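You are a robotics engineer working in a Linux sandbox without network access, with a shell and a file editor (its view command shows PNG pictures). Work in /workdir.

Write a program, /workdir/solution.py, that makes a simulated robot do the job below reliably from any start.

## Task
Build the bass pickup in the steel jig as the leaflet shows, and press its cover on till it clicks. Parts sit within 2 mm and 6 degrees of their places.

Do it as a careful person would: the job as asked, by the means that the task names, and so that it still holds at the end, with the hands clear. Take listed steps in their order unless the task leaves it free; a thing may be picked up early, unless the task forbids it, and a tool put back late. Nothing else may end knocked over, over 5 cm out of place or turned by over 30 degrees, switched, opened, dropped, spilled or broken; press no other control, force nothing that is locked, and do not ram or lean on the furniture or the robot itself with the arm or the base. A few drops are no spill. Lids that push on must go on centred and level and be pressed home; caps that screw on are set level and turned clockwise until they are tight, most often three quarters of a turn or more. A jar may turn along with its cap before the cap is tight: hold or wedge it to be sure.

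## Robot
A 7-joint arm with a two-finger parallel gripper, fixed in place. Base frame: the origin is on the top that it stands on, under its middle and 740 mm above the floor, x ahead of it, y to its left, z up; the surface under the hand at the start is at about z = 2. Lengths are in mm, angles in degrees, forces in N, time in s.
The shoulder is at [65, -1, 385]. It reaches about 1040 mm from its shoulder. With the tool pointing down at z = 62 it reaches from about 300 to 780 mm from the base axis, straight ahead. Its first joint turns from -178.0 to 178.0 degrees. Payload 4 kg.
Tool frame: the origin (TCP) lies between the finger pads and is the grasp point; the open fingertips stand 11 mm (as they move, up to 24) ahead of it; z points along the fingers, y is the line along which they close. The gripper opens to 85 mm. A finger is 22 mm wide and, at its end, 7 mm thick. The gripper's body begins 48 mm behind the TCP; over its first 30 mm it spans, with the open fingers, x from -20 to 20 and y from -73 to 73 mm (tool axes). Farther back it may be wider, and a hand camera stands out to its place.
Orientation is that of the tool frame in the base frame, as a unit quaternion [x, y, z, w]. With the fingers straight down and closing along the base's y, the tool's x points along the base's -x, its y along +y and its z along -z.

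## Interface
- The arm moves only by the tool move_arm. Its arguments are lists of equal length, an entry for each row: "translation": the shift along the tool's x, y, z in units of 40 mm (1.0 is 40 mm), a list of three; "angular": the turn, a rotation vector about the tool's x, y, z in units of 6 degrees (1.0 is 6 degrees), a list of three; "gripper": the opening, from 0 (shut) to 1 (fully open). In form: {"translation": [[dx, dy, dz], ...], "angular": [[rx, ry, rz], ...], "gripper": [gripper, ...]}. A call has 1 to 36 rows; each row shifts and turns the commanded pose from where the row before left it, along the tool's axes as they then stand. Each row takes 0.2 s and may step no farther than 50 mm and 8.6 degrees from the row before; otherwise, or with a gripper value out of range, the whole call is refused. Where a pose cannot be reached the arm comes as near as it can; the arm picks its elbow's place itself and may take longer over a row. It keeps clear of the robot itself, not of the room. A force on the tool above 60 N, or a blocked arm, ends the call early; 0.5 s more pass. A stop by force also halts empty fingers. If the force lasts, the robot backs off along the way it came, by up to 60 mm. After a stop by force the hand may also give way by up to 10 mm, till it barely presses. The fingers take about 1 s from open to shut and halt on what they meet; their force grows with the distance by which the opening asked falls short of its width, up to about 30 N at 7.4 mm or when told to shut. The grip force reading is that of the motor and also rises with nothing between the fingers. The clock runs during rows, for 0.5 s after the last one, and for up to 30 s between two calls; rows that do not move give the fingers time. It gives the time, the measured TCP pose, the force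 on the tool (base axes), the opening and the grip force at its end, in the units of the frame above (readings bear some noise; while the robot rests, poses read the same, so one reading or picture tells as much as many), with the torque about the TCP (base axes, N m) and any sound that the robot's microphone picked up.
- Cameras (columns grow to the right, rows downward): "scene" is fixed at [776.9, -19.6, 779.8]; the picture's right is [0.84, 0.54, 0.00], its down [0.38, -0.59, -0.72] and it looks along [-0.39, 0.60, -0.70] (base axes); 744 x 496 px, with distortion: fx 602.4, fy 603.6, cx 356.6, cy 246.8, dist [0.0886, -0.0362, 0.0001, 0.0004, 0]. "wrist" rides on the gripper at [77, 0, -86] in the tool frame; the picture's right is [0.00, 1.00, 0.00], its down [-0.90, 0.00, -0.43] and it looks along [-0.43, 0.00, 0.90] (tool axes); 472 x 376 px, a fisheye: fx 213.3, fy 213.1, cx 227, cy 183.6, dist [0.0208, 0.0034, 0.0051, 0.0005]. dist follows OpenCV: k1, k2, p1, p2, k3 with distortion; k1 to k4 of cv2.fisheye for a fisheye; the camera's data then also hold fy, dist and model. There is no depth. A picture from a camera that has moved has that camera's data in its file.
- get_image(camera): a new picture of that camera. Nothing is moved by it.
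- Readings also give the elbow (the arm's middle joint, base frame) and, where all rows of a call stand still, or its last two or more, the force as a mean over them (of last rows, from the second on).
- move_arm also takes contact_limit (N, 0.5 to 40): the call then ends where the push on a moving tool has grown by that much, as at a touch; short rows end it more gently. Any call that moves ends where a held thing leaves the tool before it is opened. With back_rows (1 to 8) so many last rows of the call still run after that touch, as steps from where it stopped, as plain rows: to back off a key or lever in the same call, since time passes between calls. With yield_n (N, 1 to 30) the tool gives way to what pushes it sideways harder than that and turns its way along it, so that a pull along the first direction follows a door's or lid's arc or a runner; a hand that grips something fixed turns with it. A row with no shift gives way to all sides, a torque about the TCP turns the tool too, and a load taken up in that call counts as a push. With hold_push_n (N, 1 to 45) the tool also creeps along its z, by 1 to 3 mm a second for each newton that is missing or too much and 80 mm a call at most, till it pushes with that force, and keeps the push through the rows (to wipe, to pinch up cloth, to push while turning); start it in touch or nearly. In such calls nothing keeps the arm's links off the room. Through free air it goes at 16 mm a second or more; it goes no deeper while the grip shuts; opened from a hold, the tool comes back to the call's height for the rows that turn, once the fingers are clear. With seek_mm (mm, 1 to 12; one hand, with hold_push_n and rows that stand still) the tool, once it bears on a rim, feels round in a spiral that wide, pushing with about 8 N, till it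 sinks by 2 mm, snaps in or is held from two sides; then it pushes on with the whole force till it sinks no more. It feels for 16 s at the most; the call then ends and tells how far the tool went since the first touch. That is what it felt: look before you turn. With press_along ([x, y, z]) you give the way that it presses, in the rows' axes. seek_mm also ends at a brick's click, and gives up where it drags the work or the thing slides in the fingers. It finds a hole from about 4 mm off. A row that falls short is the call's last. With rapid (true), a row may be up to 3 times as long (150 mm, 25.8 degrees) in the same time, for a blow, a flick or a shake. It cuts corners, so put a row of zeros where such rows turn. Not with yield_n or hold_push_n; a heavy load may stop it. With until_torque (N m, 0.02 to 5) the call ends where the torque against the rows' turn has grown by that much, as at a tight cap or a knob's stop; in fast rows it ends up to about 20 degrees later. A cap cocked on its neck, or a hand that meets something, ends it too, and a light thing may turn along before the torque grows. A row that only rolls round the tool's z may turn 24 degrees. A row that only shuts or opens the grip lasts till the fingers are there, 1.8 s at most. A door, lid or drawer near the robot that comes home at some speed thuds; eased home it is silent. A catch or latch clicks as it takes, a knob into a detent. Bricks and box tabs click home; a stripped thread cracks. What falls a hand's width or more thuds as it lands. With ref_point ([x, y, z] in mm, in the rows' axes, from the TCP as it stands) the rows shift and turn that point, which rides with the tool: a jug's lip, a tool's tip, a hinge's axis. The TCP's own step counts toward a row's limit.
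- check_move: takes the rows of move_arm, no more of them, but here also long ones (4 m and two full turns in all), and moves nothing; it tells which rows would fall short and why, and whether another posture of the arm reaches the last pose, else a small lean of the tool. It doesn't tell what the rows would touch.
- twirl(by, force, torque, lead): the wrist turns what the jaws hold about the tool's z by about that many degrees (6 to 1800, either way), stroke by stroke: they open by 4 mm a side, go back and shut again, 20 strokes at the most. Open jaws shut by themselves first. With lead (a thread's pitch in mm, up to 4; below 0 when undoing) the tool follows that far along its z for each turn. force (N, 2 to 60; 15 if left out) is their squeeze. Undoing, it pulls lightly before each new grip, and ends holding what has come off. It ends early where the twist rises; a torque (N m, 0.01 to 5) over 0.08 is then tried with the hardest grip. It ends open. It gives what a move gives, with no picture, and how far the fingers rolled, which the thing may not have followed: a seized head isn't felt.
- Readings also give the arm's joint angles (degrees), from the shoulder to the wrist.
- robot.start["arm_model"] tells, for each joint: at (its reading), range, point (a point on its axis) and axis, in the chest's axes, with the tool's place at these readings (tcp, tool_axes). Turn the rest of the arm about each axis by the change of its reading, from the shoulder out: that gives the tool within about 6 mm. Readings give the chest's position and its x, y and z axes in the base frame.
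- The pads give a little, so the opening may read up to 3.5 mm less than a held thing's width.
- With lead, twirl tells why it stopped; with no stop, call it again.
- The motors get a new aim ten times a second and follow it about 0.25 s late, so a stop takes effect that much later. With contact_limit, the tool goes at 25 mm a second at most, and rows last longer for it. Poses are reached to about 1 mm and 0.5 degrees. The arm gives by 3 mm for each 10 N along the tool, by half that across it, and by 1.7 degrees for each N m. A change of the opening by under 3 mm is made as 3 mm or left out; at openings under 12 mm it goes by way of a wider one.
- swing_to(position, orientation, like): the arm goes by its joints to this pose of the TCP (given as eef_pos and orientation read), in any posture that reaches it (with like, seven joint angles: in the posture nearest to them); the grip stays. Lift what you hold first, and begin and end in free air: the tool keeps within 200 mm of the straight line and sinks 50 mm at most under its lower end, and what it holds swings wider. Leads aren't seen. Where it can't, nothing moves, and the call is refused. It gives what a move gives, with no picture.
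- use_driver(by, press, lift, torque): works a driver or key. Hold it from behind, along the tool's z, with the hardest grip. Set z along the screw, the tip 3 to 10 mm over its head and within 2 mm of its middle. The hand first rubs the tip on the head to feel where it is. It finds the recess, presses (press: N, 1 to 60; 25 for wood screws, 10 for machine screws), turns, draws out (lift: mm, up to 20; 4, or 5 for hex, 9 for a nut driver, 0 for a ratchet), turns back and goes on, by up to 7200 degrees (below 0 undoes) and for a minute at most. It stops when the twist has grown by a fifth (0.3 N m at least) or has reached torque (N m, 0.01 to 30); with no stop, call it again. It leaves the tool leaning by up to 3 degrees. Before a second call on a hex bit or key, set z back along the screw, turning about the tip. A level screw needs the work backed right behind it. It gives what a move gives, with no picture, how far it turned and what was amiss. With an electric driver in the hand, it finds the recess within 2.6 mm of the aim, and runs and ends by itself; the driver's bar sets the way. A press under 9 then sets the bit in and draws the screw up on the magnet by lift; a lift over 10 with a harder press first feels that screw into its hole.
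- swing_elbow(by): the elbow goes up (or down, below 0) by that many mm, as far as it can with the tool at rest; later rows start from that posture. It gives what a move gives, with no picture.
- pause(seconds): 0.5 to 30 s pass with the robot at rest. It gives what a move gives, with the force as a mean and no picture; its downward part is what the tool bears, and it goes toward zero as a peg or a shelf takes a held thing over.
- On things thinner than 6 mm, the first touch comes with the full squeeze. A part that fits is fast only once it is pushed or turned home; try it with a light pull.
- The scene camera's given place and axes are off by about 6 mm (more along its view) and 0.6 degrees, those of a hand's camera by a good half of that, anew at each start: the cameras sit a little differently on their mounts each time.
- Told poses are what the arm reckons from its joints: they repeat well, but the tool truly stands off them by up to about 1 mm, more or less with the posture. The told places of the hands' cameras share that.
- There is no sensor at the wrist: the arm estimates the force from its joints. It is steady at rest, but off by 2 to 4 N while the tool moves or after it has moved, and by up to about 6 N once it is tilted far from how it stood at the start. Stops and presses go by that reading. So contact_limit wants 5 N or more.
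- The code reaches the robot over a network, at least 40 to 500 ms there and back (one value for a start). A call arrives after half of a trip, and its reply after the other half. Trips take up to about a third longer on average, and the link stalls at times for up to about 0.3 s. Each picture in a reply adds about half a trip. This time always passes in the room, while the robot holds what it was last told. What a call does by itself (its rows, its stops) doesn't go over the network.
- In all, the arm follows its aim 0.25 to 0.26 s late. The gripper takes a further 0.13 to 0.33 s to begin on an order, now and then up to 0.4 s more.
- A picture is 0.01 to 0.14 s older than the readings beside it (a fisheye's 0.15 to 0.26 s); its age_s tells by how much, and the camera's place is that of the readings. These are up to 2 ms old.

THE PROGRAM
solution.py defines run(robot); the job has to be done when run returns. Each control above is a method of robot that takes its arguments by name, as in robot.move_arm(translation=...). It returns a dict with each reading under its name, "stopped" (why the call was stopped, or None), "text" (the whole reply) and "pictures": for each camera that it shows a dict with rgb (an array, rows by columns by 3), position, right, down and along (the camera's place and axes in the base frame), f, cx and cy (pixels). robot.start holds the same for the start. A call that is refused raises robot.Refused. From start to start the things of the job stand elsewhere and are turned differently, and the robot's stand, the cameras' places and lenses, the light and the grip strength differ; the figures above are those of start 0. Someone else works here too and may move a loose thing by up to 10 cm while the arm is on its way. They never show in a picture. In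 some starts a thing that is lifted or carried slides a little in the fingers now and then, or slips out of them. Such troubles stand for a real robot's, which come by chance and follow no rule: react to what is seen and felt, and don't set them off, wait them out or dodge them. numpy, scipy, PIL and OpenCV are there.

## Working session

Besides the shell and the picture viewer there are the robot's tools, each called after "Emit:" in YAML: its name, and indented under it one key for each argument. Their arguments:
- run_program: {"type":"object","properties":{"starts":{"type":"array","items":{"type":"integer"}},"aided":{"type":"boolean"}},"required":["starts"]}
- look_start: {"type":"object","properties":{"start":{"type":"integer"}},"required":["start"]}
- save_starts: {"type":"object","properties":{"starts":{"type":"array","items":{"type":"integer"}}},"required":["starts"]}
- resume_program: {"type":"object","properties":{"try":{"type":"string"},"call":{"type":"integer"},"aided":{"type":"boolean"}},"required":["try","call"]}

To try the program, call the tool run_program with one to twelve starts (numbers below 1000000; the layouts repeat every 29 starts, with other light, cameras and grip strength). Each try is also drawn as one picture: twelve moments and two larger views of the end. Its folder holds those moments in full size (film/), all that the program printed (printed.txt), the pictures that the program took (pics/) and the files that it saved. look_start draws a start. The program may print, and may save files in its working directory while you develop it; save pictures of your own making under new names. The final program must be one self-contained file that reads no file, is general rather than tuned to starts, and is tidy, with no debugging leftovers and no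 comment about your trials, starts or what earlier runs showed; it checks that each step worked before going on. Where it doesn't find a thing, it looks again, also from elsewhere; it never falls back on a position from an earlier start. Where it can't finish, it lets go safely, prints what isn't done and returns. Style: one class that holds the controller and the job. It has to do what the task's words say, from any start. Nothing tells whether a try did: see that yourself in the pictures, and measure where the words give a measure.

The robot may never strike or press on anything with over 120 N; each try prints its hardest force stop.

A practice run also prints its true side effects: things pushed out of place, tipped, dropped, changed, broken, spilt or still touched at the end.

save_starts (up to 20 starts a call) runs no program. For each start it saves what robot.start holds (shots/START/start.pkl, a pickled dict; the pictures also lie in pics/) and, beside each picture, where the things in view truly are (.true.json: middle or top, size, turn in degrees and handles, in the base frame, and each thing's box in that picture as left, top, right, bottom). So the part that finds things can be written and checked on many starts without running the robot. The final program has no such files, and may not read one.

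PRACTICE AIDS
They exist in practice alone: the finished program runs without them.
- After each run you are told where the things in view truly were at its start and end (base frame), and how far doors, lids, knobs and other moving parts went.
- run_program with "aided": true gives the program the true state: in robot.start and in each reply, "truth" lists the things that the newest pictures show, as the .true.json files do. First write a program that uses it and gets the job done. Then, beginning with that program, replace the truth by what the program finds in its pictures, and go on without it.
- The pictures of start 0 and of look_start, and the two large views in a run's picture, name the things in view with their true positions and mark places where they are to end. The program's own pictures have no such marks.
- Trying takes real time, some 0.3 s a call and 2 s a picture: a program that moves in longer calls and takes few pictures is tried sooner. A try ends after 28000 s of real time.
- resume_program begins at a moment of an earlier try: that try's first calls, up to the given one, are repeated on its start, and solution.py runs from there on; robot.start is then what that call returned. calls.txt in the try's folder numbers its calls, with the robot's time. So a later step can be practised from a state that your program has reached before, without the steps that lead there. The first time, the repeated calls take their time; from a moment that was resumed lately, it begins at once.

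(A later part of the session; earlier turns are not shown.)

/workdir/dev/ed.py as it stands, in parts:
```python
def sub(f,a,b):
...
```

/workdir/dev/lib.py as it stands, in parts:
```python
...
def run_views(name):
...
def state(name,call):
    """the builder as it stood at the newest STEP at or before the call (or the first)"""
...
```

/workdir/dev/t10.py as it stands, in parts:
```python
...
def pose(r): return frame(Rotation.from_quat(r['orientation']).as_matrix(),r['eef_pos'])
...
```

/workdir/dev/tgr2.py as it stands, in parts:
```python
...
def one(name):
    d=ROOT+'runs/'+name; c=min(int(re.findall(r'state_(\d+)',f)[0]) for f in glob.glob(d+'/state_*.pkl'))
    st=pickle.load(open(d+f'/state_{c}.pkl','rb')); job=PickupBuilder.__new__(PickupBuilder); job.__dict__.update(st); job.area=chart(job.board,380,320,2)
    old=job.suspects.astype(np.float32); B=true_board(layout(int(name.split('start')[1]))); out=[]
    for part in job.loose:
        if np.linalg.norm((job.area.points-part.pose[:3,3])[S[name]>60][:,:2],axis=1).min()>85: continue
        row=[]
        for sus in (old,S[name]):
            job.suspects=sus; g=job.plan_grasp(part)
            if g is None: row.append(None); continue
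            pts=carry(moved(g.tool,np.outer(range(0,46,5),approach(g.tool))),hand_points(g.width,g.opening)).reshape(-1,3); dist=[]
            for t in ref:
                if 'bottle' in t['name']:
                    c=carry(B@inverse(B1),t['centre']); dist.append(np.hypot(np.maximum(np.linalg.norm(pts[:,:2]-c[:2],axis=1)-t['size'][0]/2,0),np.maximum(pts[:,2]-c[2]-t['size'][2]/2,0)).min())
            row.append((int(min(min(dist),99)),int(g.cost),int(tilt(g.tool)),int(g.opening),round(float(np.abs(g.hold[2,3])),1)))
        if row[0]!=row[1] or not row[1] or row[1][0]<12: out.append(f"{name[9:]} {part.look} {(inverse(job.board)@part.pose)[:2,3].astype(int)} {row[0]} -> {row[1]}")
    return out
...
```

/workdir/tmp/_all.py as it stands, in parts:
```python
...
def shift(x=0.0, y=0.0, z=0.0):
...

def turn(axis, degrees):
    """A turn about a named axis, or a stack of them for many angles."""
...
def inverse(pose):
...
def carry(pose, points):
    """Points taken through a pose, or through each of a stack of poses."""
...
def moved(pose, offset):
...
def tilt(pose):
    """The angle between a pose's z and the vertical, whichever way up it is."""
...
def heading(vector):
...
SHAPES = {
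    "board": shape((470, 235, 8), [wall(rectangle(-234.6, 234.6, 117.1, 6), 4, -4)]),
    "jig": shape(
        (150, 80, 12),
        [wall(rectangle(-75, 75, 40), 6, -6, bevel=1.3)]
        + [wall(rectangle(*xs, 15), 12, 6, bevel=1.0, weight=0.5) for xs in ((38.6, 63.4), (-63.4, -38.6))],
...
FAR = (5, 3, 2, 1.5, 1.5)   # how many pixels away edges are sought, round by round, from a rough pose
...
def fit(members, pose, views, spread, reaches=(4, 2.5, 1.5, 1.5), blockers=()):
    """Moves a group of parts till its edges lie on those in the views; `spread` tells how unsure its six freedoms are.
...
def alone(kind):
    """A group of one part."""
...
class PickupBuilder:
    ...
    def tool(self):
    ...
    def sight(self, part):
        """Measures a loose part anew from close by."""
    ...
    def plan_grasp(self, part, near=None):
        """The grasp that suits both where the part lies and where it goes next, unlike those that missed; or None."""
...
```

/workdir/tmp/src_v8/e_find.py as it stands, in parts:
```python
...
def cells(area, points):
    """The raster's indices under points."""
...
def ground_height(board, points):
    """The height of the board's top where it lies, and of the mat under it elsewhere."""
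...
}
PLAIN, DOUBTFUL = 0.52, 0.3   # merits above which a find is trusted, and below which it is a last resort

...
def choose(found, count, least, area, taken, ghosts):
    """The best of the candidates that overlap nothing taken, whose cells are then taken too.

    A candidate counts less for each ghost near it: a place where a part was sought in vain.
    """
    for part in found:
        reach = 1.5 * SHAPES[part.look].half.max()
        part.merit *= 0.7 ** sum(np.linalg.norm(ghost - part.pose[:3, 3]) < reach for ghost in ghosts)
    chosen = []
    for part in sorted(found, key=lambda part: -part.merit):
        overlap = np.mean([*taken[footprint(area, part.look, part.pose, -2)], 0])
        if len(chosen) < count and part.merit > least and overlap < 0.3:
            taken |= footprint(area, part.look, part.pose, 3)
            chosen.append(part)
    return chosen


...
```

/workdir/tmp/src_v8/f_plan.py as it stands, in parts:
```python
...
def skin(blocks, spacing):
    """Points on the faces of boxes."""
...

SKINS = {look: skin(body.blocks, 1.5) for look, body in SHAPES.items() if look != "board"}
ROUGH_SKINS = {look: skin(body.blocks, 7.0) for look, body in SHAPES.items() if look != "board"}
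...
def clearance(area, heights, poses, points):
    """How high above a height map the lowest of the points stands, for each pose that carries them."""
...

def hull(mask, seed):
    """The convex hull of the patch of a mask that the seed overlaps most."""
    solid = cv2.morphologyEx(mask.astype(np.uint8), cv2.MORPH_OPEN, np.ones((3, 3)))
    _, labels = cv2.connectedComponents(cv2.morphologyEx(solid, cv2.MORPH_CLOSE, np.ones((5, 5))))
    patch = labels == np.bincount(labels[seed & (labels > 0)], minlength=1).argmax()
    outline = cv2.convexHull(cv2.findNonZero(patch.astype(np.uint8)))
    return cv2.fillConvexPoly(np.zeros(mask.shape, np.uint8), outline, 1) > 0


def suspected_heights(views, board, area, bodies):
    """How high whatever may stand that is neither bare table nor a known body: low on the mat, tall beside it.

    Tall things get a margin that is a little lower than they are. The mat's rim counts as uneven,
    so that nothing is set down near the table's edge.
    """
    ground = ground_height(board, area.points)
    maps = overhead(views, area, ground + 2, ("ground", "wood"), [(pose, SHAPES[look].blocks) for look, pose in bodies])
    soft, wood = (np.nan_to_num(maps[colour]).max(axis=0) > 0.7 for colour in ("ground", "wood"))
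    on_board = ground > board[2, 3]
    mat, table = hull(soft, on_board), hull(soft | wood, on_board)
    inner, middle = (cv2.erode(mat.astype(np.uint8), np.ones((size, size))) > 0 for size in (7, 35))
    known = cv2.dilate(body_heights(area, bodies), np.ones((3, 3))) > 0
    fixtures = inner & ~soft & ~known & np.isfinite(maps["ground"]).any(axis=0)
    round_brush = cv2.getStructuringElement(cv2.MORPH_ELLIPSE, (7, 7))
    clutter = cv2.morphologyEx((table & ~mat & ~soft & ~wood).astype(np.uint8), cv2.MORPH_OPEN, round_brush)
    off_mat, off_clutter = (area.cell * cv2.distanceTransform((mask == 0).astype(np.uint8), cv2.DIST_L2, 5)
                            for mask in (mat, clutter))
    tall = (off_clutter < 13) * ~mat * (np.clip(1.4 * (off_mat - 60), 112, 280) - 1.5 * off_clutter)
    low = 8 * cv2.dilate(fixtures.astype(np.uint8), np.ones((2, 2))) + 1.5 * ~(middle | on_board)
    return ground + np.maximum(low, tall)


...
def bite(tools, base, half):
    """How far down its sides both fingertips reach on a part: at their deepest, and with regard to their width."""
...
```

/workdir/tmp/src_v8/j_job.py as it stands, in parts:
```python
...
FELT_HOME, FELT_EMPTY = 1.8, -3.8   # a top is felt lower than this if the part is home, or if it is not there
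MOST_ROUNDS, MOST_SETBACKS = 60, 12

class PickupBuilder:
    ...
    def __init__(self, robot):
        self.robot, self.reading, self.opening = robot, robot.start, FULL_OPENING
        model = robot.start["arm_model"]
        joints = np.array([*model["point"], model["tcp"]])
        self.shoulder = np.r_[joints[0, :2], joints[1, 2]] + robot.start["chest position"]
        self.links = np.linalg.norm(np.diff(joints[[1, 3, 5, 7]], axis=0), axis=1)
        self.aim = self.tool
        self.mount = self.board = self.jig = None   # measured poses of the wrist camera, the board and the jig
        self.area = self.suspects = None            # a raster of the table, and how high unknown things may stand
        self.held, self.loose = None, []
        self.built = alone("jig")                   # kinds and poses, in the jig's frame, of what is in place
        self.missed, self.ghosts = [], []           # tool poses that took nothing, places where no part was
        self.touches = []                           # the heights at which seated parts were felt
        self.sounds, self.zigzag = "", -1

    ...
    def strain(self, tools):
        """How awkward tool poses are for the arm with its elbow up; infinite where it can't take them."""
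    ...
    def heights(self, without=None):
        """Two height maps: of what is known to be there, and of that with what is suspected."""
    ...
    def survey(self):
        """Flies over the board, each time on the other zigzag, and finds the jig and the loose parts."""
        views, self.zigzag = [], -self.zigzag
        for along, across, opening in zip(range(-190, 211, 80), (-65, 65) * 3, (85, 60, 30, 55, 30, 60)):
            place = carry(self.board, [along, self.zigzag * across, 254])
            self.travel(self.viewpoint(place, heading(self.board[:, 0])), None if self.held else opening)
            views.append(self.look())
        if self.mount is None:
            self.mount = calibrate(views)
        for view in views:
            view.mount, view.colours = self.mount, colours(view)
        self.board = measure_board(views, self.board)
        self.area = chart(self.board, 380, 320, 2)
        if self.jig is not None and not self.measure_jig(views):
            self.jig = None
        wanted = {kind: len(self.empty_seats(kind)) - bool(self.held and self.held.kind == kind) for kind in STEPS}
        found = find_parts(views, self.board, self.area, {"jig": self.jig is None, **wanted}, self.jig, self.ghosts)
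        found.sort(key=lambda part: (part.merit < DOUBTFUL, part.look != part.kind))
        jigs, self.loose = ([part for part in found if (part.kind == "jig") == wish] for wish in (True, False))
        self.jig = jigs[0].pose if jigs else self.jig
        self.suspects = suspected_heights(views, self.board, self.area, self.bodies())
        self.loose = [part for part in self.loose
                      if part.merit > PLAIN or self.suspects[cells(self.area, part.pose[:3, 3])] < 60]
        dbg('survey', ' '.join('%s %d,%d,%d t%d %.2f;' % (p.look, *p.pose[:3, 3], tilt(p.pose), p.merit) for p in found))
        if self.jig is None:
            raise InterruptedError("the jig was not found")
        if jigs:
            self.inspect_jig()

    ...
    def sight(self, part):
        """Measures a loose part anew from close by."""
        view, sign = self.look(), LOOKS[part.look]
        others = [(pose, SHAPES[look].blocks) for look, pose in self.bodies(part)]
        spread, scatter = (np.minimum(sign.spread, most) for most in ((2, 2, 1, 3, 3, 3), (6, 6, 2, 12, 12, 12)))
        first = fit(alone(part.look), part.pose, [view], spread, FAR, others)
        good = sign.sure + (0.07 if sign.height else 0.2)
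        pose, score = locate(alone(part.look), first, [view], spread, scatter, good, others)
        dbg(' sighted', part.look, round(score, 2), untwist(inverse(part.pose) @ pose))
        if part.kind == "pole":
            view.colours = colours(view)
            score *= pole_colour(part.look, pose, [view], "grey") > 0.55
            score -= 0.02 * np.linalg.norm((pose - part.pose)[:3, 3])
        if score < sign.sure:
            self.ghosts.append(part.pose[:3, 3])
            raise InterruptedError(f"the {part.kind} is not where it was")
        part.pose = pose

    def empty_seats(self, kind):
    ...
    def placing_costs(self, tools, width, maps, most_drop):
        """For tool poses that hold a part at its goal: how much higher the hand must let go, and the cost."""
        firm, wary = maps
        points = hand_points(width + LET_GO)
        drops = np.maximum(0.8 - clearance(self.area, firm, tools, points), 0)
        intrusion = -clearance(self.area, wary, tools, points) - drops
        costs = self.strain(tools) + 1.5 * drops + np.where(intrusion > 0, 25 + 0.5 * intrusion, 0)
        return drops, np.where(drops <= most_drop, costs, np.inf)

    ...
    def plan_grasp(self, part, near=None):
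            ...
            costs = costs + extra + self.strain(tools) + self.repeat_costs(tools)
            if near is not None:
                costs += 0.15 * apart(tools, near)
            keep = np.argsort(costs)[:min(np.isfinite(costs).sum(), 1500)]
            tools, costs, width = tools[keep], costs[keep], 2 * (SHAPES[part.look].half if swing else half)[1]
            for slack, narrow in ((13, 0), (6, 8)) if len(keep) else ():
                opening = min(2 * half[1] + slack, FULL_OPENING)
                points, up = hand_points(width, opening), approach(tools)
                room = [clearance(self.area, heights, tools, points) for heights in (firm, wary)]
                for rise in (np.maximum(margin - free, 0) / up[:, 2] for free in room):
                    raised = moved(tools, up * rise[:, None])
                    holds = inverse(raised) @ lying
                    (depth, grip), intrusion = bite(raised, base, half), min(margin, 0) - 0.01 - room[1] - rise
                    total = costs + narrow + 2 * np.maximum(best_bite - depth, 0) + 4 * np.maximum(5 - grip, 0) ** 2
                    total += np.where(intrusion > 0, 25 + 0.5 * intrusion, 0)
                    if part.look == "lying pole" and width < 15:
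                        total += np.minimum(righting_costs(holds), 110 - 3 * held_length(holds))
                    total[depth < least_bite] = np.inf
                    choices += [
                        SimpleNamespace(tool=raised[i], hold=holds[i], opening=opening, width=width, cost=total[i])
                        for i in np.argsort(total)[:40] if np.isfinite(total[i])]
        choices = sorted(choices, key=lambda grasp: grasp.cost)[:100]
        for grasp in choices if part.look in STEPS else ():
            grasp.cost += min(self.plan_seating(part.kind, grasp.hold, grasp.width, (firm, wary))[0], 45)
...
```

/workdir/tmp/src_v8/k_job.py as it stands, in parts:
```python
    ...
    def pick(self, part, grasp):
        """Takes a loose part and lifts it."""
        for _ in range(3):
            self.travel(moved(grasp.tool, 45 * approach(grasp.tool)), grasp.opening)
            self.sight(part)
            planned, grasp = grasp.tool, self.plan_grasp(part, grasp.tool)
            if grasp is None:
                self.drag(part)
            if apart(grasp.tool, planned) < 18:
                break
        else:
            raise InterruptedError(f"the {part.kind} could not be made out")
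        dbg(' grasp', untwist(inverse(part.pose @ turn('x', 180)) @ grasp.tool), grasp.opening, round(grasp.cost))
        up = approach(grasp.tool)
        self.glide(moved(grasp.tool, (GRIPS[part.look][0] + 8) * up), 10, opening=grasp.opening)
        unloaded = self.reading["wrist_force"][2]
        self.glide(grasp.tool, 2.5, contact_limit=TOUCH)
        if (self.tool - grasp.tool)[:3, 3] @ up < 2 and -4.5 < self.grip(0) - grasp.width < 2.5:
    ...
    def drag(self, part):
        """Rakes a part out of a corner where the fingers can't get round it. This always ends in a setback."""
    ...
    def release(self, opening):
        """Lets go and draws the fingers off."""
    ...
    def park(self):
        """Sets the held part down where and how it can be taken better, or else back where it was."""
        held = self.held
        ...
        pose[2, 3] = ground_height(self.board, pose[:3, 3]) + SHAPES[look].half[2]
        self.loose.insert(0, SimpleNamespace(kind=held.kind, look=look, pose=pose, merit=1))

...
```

View /workdir/tmp/sus.png

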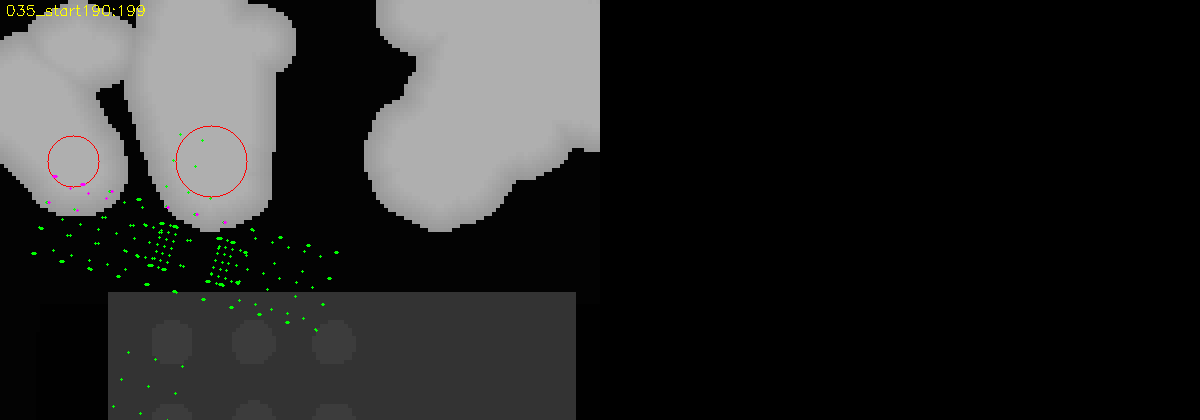

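```bash
cd /workdir/dev; cat ed.py; cat > e_tmp.py <<'E'
from ed import *
sub('j_job.py','''            self.ghosts.append(part.pose[:3, 3])
            raise InterruptedError(f"the {part.kind} is not where it was")
        part.pose = pose
''','''            self.ghosts.append(part)
            raise InterruptedError(f"the {part.kind} is not where it was")
        lowest = ground_height(self.board, carry(pose, ROUGH_SKINS[part.look])).min() + SHAPES[part.look].half[2]
        ray = (view.tool @ view.mount - pose)[:3, 3]
        part.pose, part.merit = moved(pose, ray * max(lowest - pose[2, 3], 0) / ray[2]), SURE
''')
sub('j_job.py','''        """Measures a loose part anew from close by."""''','''        """Measures a loose part anew from close by. One view tells distance poorly, so the ground sets a limit."""''')
sub('j_job.py','''        self.missed, self.ghosts = [], []           # tool poses that took nothing, places where no part was''','''        self.missed, self.ghosts = [], []           # tool poses that took nothing, finds that proved false''')
sub('j_job.py','MOST_ROUNDS, MOST_SETBACKS = 60, 12','MOST_ROUNDS, MOST_SETBACKS = 70, 16')
sub('j_job.py','self.suspects[cells(self.area, part.pose[:3, 3])] < 60]','self.suspects[cells(self.area, part.pose[:3, 3])] < TALL]')
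sub('j_job.py','''        intrusion = -clearance(self.area, wary, tools, points) - drops
        costs = self.strain(tools) + 1.5 * drops + np.where(intrusion > 0, 25 + 0.5 * intrusion, 0)
''','''        costs = self.strain(tools) + 1.5 * drops + trespass_costs(self.area, wary, tools, points, drops)
''')
sub('j_job.py','''                room = [clearance(self.area, heights, tools, points) for heights in (firm, wary)]
                for rise in (np.maximum(margin - free, 0) / up[:, 2] for free in room):
                    raised = moved(tools, up * rise[:, None])
                    holds = inverse(raised) @ lying
                    (depth, grip), intrusion = bite(raised, base, half), min(margin, 0) - 0.01 - room[1] - rise
                    total = costs + narrow + 2 * np.maximum(best_bite - depth, 0) + 4 * np.maximum(5 - grip, 0) ** 2
                    total += np.where(intrusion > 0, 25 + 0.5 * intrusion, 0)
''','''                for heights in (firm, wary):
                    rise = np.maximum(margin - clearance(self.area, heights, tools, points), 0)
                    raised = moved(tools, up * (rise / up[:, 2])[:, None])
                    holds, (depth, grip) = inverse(raised) @ lying, bite(raised, base, half)
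                    total = costs + narrow + 2 * np.maximum(best_bite - depth, 0) + 4 * np.maximum(5 - grip, 0) ** 2
                    total += trespass_costs(self.area, wary, tools, points, rise) if heights is firm else 0
''')
sub('f_plan.py','''def hull(mask, seed):''','''def trespass_costs(area, heights, poses, points, rises):
    """What it costs to bring points, raised by so much, under a height map: more the deeper they get into
    something tall, be it from above or from the side."""
    inward = area.cell * cv2.distanceTransform((heights > TALL).astype(np.uint8), cv2.DIST_L2, 5)
    placed = carry(poses, points)
    under = cells(area, placed)
    depths = np.minimum(2 * (heights[under] - placed[..., 2] - rises[:, None]), 1 + inward[under]).max(axis=-1)
    return np.where(depths > 0, 25 + 3 * depths, 0)


def hull(mask, seed):''')
sub('f_plan.py','''SKINS = {look: skin(body.blocks, 1.5)''','''TALL = 60.0   # above this height, a thing may topple
SKINS = {look: skin(body.blocks, 1.5)''')
sub('f_plan.py','''    Tall things get a margin that is a little lower than they are. The mat's rim counts as uneven,
    so that nothing is set down near the table's edge.
''','''    Tall things get a margin. The mat's rim counts as uneven, so that nothing is set down near the table's edge.
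''')
sub('f_plan.py','''(np.clip(1.4 * (off_mat - 60), 112, 280) - 1.5 * off_clutter)''','''np.clip(1.4 * (off_mat - 60), 112, 280)''')
sub('e_find.py','''PLAIN, DOUBTFUL = 0.52, 0.3   # merits above which a find is trusted, and below which it is a last resort''','''SURE, PLAIN, DOUBTFUL = 1.0, 0.52, 0.3   # merits of a part that was seen closely, a trusted find, a last resort''')
sub('e_find.py','''    A candidate counts less for each ghost near it: a place where a part was sought in vain.
''','''    A candidate counts less for each ghost near it: an earlier find of its kind that proved false.
''')
sub('e_find.py','''        part.merit *= 0.7 ** sum(np.linalg.norm(ghost - part.pose[:3, 3]) < reach for ghost in ghosts)
''','''        near = [ghost.kind for ghost in ghosts if np.linalg.norm((ghost.pose - part.pose)[:3, 3]) < reach]
        part.merit *= 0.7 ** near.count(part.kind)
''')
sub('k_job.py','''            if grasp is None:
                self.drag(part)
''','''            if grasp is None:
                self.missed.append(planned)
                self.drag(part)
''')
sub('k_job.py','''        self.ghosts.append(part.pose[:3, 3])
        self.release(grasp.opening)''','''        self.ghosts.append(part)
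        self.release(grasp.opening)''')
sub('k_job.py','''        else:
            self.ghosts.append(part.pose[:3, 3])
''','''        elif part.merit < SURE:
            self.ghosts.append(part)
''')
sub('k_job.py','''                self.ghosts.append(part.pose[:3, 3])
''','''                self.ghosts.append(part)
''')
sub('k_job.py','look=look, pose=pose, merit=1))','look=look, pose=pose, merit=SURE))')
E
python e_tmp.py; grep -n "ghosts" ../src/*.py; awk 'length>120' ../src/*.py | grep -v dbg; cat tplan.py
```

```text
def sub(f,a,b):
    f='/workdir/src/'+f; s=open(f).read(); assert s.count(a)==1,(f,s.count(a),a); open(f,'w').write(s.replace(a,b))
def cut(f,a,b,new):
    p='/workdir/src/'+f; s=open(p).read(); i=s.index(a); k=s.index(b,i) if b else len(s); open(p,'w').write(s[:i]+new+s[k:])
../src/e_find.py:248:def choose(found, count, least, area, taken, ghosts):
../src/e_find.py:255:        near = [ghost.kind for ghost in ghosts if np.linalg.norm((ghost.pose - part.pose)[:3, 3]) < reach]
../src/e_find.py:266:def find_parts(views, board, area, wanted, jig, ghosts):
../src/e_find.py:279:        parts += choose(found, count, least, area, taken, ghosts)
../src/j_job.py:43:        self.missed, self.ghosts = [], []           # tool poses that took nothing, finds that proved false
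../src/j_job.py:215:        found = find_parts(views, self.board, self.area, {"jig": self.jig is None, **wanted}, self.jig, self.ghosts)
../src/j_job.py:284:        return choose(found, len(self.empty_seats(kind)), 0.2, area, taken, self.ghosts)
../src/j_job.py:321:            self.ghosts.append(part)
../src/k_job.py:34:        self.ghosts.append(part)
../src/k_job.py:51:            self.ghosts.append(part)
../src/k_job.py:162:                self.ghosts.append(part)
from tg import *
SEQ=['magnet','plate','coil','pole','cover']; done=set()
for s,vs in surveys(list(map(int,sys.argv[1:]))):
    if s%29 in done: continue
    done.add(s%29)
    j=offline(s,vs); print(s)
    for kind in SEQ:
        for p in [p for p in j.loose if p.kind==kind]:
            g=j.plan_grasp(p)
            if g is None or g.cost>30: print('    ',p.pose[:3,3],round(tilt(p.pose)),show(j,p,g))
            j.built.append((kind,j.empty_seats(kind)[0])); j.loose=[q for q in j.loose if q is not p]
```

```bash
cd /workdir/dev; python twood2.py few | tail -8; sed -e 's/for sus in (old,S\[name\])/for sus in (S[name],)/' -e 's/if row\[0\]!=row\[1\] or not row\[1\] or row\[1\]\[0\]<12/if not row[0] or row[0][0]<25/' -e 's/{row\[0\]} -> {row\[1\]}/{row[0]}/' tgr2.py > tgr3.py; time python tgr3.py
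cat > t_tmp.py <<'E'
from lib import *
np.set_printoptions(precision=2,suppress=True,linewidth=200)
V=run_views('035_start204')
for st,c in ((88,91),(119,122),(150,153),(271,274)):
    j=state('035_start204',st); p=[p for p in j.loose if p.kind=='magnet'][0]; j.look=lambda: V[c]; j.ghosts=[]; old=p.pose
    j.sight(p); g=j.plan_grasp(p); print(old[:3,3],p.pose[:3,3],tilt(p.pose),g and (g.cost,g.tool[:3,3],g.opening))
E
python t_tmp.py
```

```text
034_start178 [12.7 12.5]
034_start179 [12.6 11.5]
034_start180 [12.6 13.7]
[[11.5 10.5]
 [12.  10.6]
 [12.5 11.2]
 [12.9 12.3]
 [14.1 13.7]]
129 lying pole [-249  -42] (23, 3, 44, 22, 25.6)
41 pole [-245 -143] (18, 1, 2, 22, 26.1)
41 pole [-258  -88] (16, 22, 10, 22, 28.5)
41 pole [-241  -31] (17, 4, 3, 22, 26.9)
45 pole [-259  -73] (16, 51, 7, 22, 27.4)
162 pole [-230  -77] (21, 1, 2, 22, 26.1)
163 pole [-258   37] (17, 21, 10, 22, 28.5)
163 lying pole [-210 -131] (12, 46, 35, 22, 26.3)
164 pole [-235 -134] (21, 1, 1, 22, 26.1)
164 pole [-207  -57] (21, 0, 2, 22, 26.1)
164 pole [-254  -68] (16, 17, 6, 22, 27.4)
165 lying pole [-249  -89] (24, 8, 34, 22, 26.4)
167 pole [-255   14] (22, 11, 10, 22, 27.5)
169 pole [-246  -38] (21, 7, 9, 22, 27.5)
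170 pole [-258  -73] (16, 19, 8, 22, 27.4)
171 pole [-246   19] (18, 7, 6, 22, 26.9)
171 pole [-213 -114] (20, 0, 2, 22, 26.1)
172 pole [-256  -97] (13, 8, 12, 22, 27.5)
173 pole [-222    0] (20, 3, 4, 22, 26.9)
175 pole [-256  -39] (16, 12, 20, 22, 27.7)
177 pole [-224   -5] (18, 4, 6, 22, 26.9)
178 pole [-215 -128] (20, 0, 0, 22, 26.1)
180 plate [-206  -55] (17, 18, 9, 65, 11.8)
181 pole [-259  -53] (14, 29, 21, 22, 29.8)
183 pole [-250  -69] (19, 9, 10, 22, 27.5)
184 pole [-214    7] (19, 3, 5, 22, 26.9)
185 pole [-214  -85] (15, 1, 6, 22, 26.1)
29
[149.95 480.95   4.99] [150.2  481.1    4.99] 3.558987585577635 (np.float64(13.377428291128696), array([151.14, 470.08,  27.76]), np.float64(45.0))
[150.87 482.14   5.14] [150.4  481.48   5.1 ] 4.380305024660581 (np.float64(6.619166740568236), array([150.44, 471.13,  27.29]), np.float64(45.0))
[150.78 482.15   4.92] [150.66 481.72   5.04] 4.023970186174591 (np.float64(11.347467593570315), array([149.86, 471.03,  27.81]), np.float64(45.0))
[151.31 481.51   4.96] [150.67 478.94   5.09] 2.972242847914525 (np.float64(7.805594762328296), array([151.27, 478.59,  27.51]), np.float64(45.0))
real	0m16.168s
user	0m30.584s
sys	0m0.770s
```

```bash
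cd /workdir/dev; cat > e_tmp.py <<'E'
from ed import *
sub('j_job.py','''        ray = (view.tool @ view.mount - pose)[:3, 3]
        part.pose, part.merit = moved(pose, ray * max(lowest - pose[2, 3], 0) / ray[2]), SURE
''','''        if pose[2, 3] < lowest - 1 and tilt(pose) < 20:
            flat = shift(*part.pose[:2, 3], lowest) @ turn("z", heading(pose[:, 0]))
            pose, _ = fit(alone(part.look), flat, [view], (4, 4, 0.01, 0.01, 0.01, 3), FAR, others)
        part.pose, part.merit = pose, SURE
''')
sub('j_job.py','''        """Measures a loose part anew from close by. One view tells distance poorly, so the ground sets a limit."""''','''        """Measures a loose part anew from close by. If it seems sunk into the ground, it lies flat on it."""''')
sub('j_job.py','''            flat = shift(*part.pose[:2, 3], lowest) @''','''            flat = shift(*pose[:2, 3], lowest) @''')
E
python e_tmp.py; python t_tmp.py; cd ..; python build.py dev
```

```text
[149.95 480.95   4.99] [150.3  481.09   4.99] 1.8879790668529747e-05 (np.float64(3.6905810873408846), array([150.3 , 481.09,  26.34]), np.float64(45.0))
[150.87 482.14   5.14] [150.45 481.18   5.1 ] 4.5040100231138557e-05 (np.float64(3.665129119262267), array([150.45, 481.18,  26.45]), np.float64(45.0))
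[150.78 482.15   4.92] [150.77 481.47   5.04] 3.923644957484459e-05 (np.float64(3.5707799368538966), array([150.77, 481.47,  26.39]), np.float64(45.0))
[151.31 481.51   4.96] [151.17 481.62   5.09] 1.0900252224719401e-05 (np.float64(3.556700030811827), array([151.17, 481.62,  26.44]), np.float64(45.0))
dev 1661 lines
```

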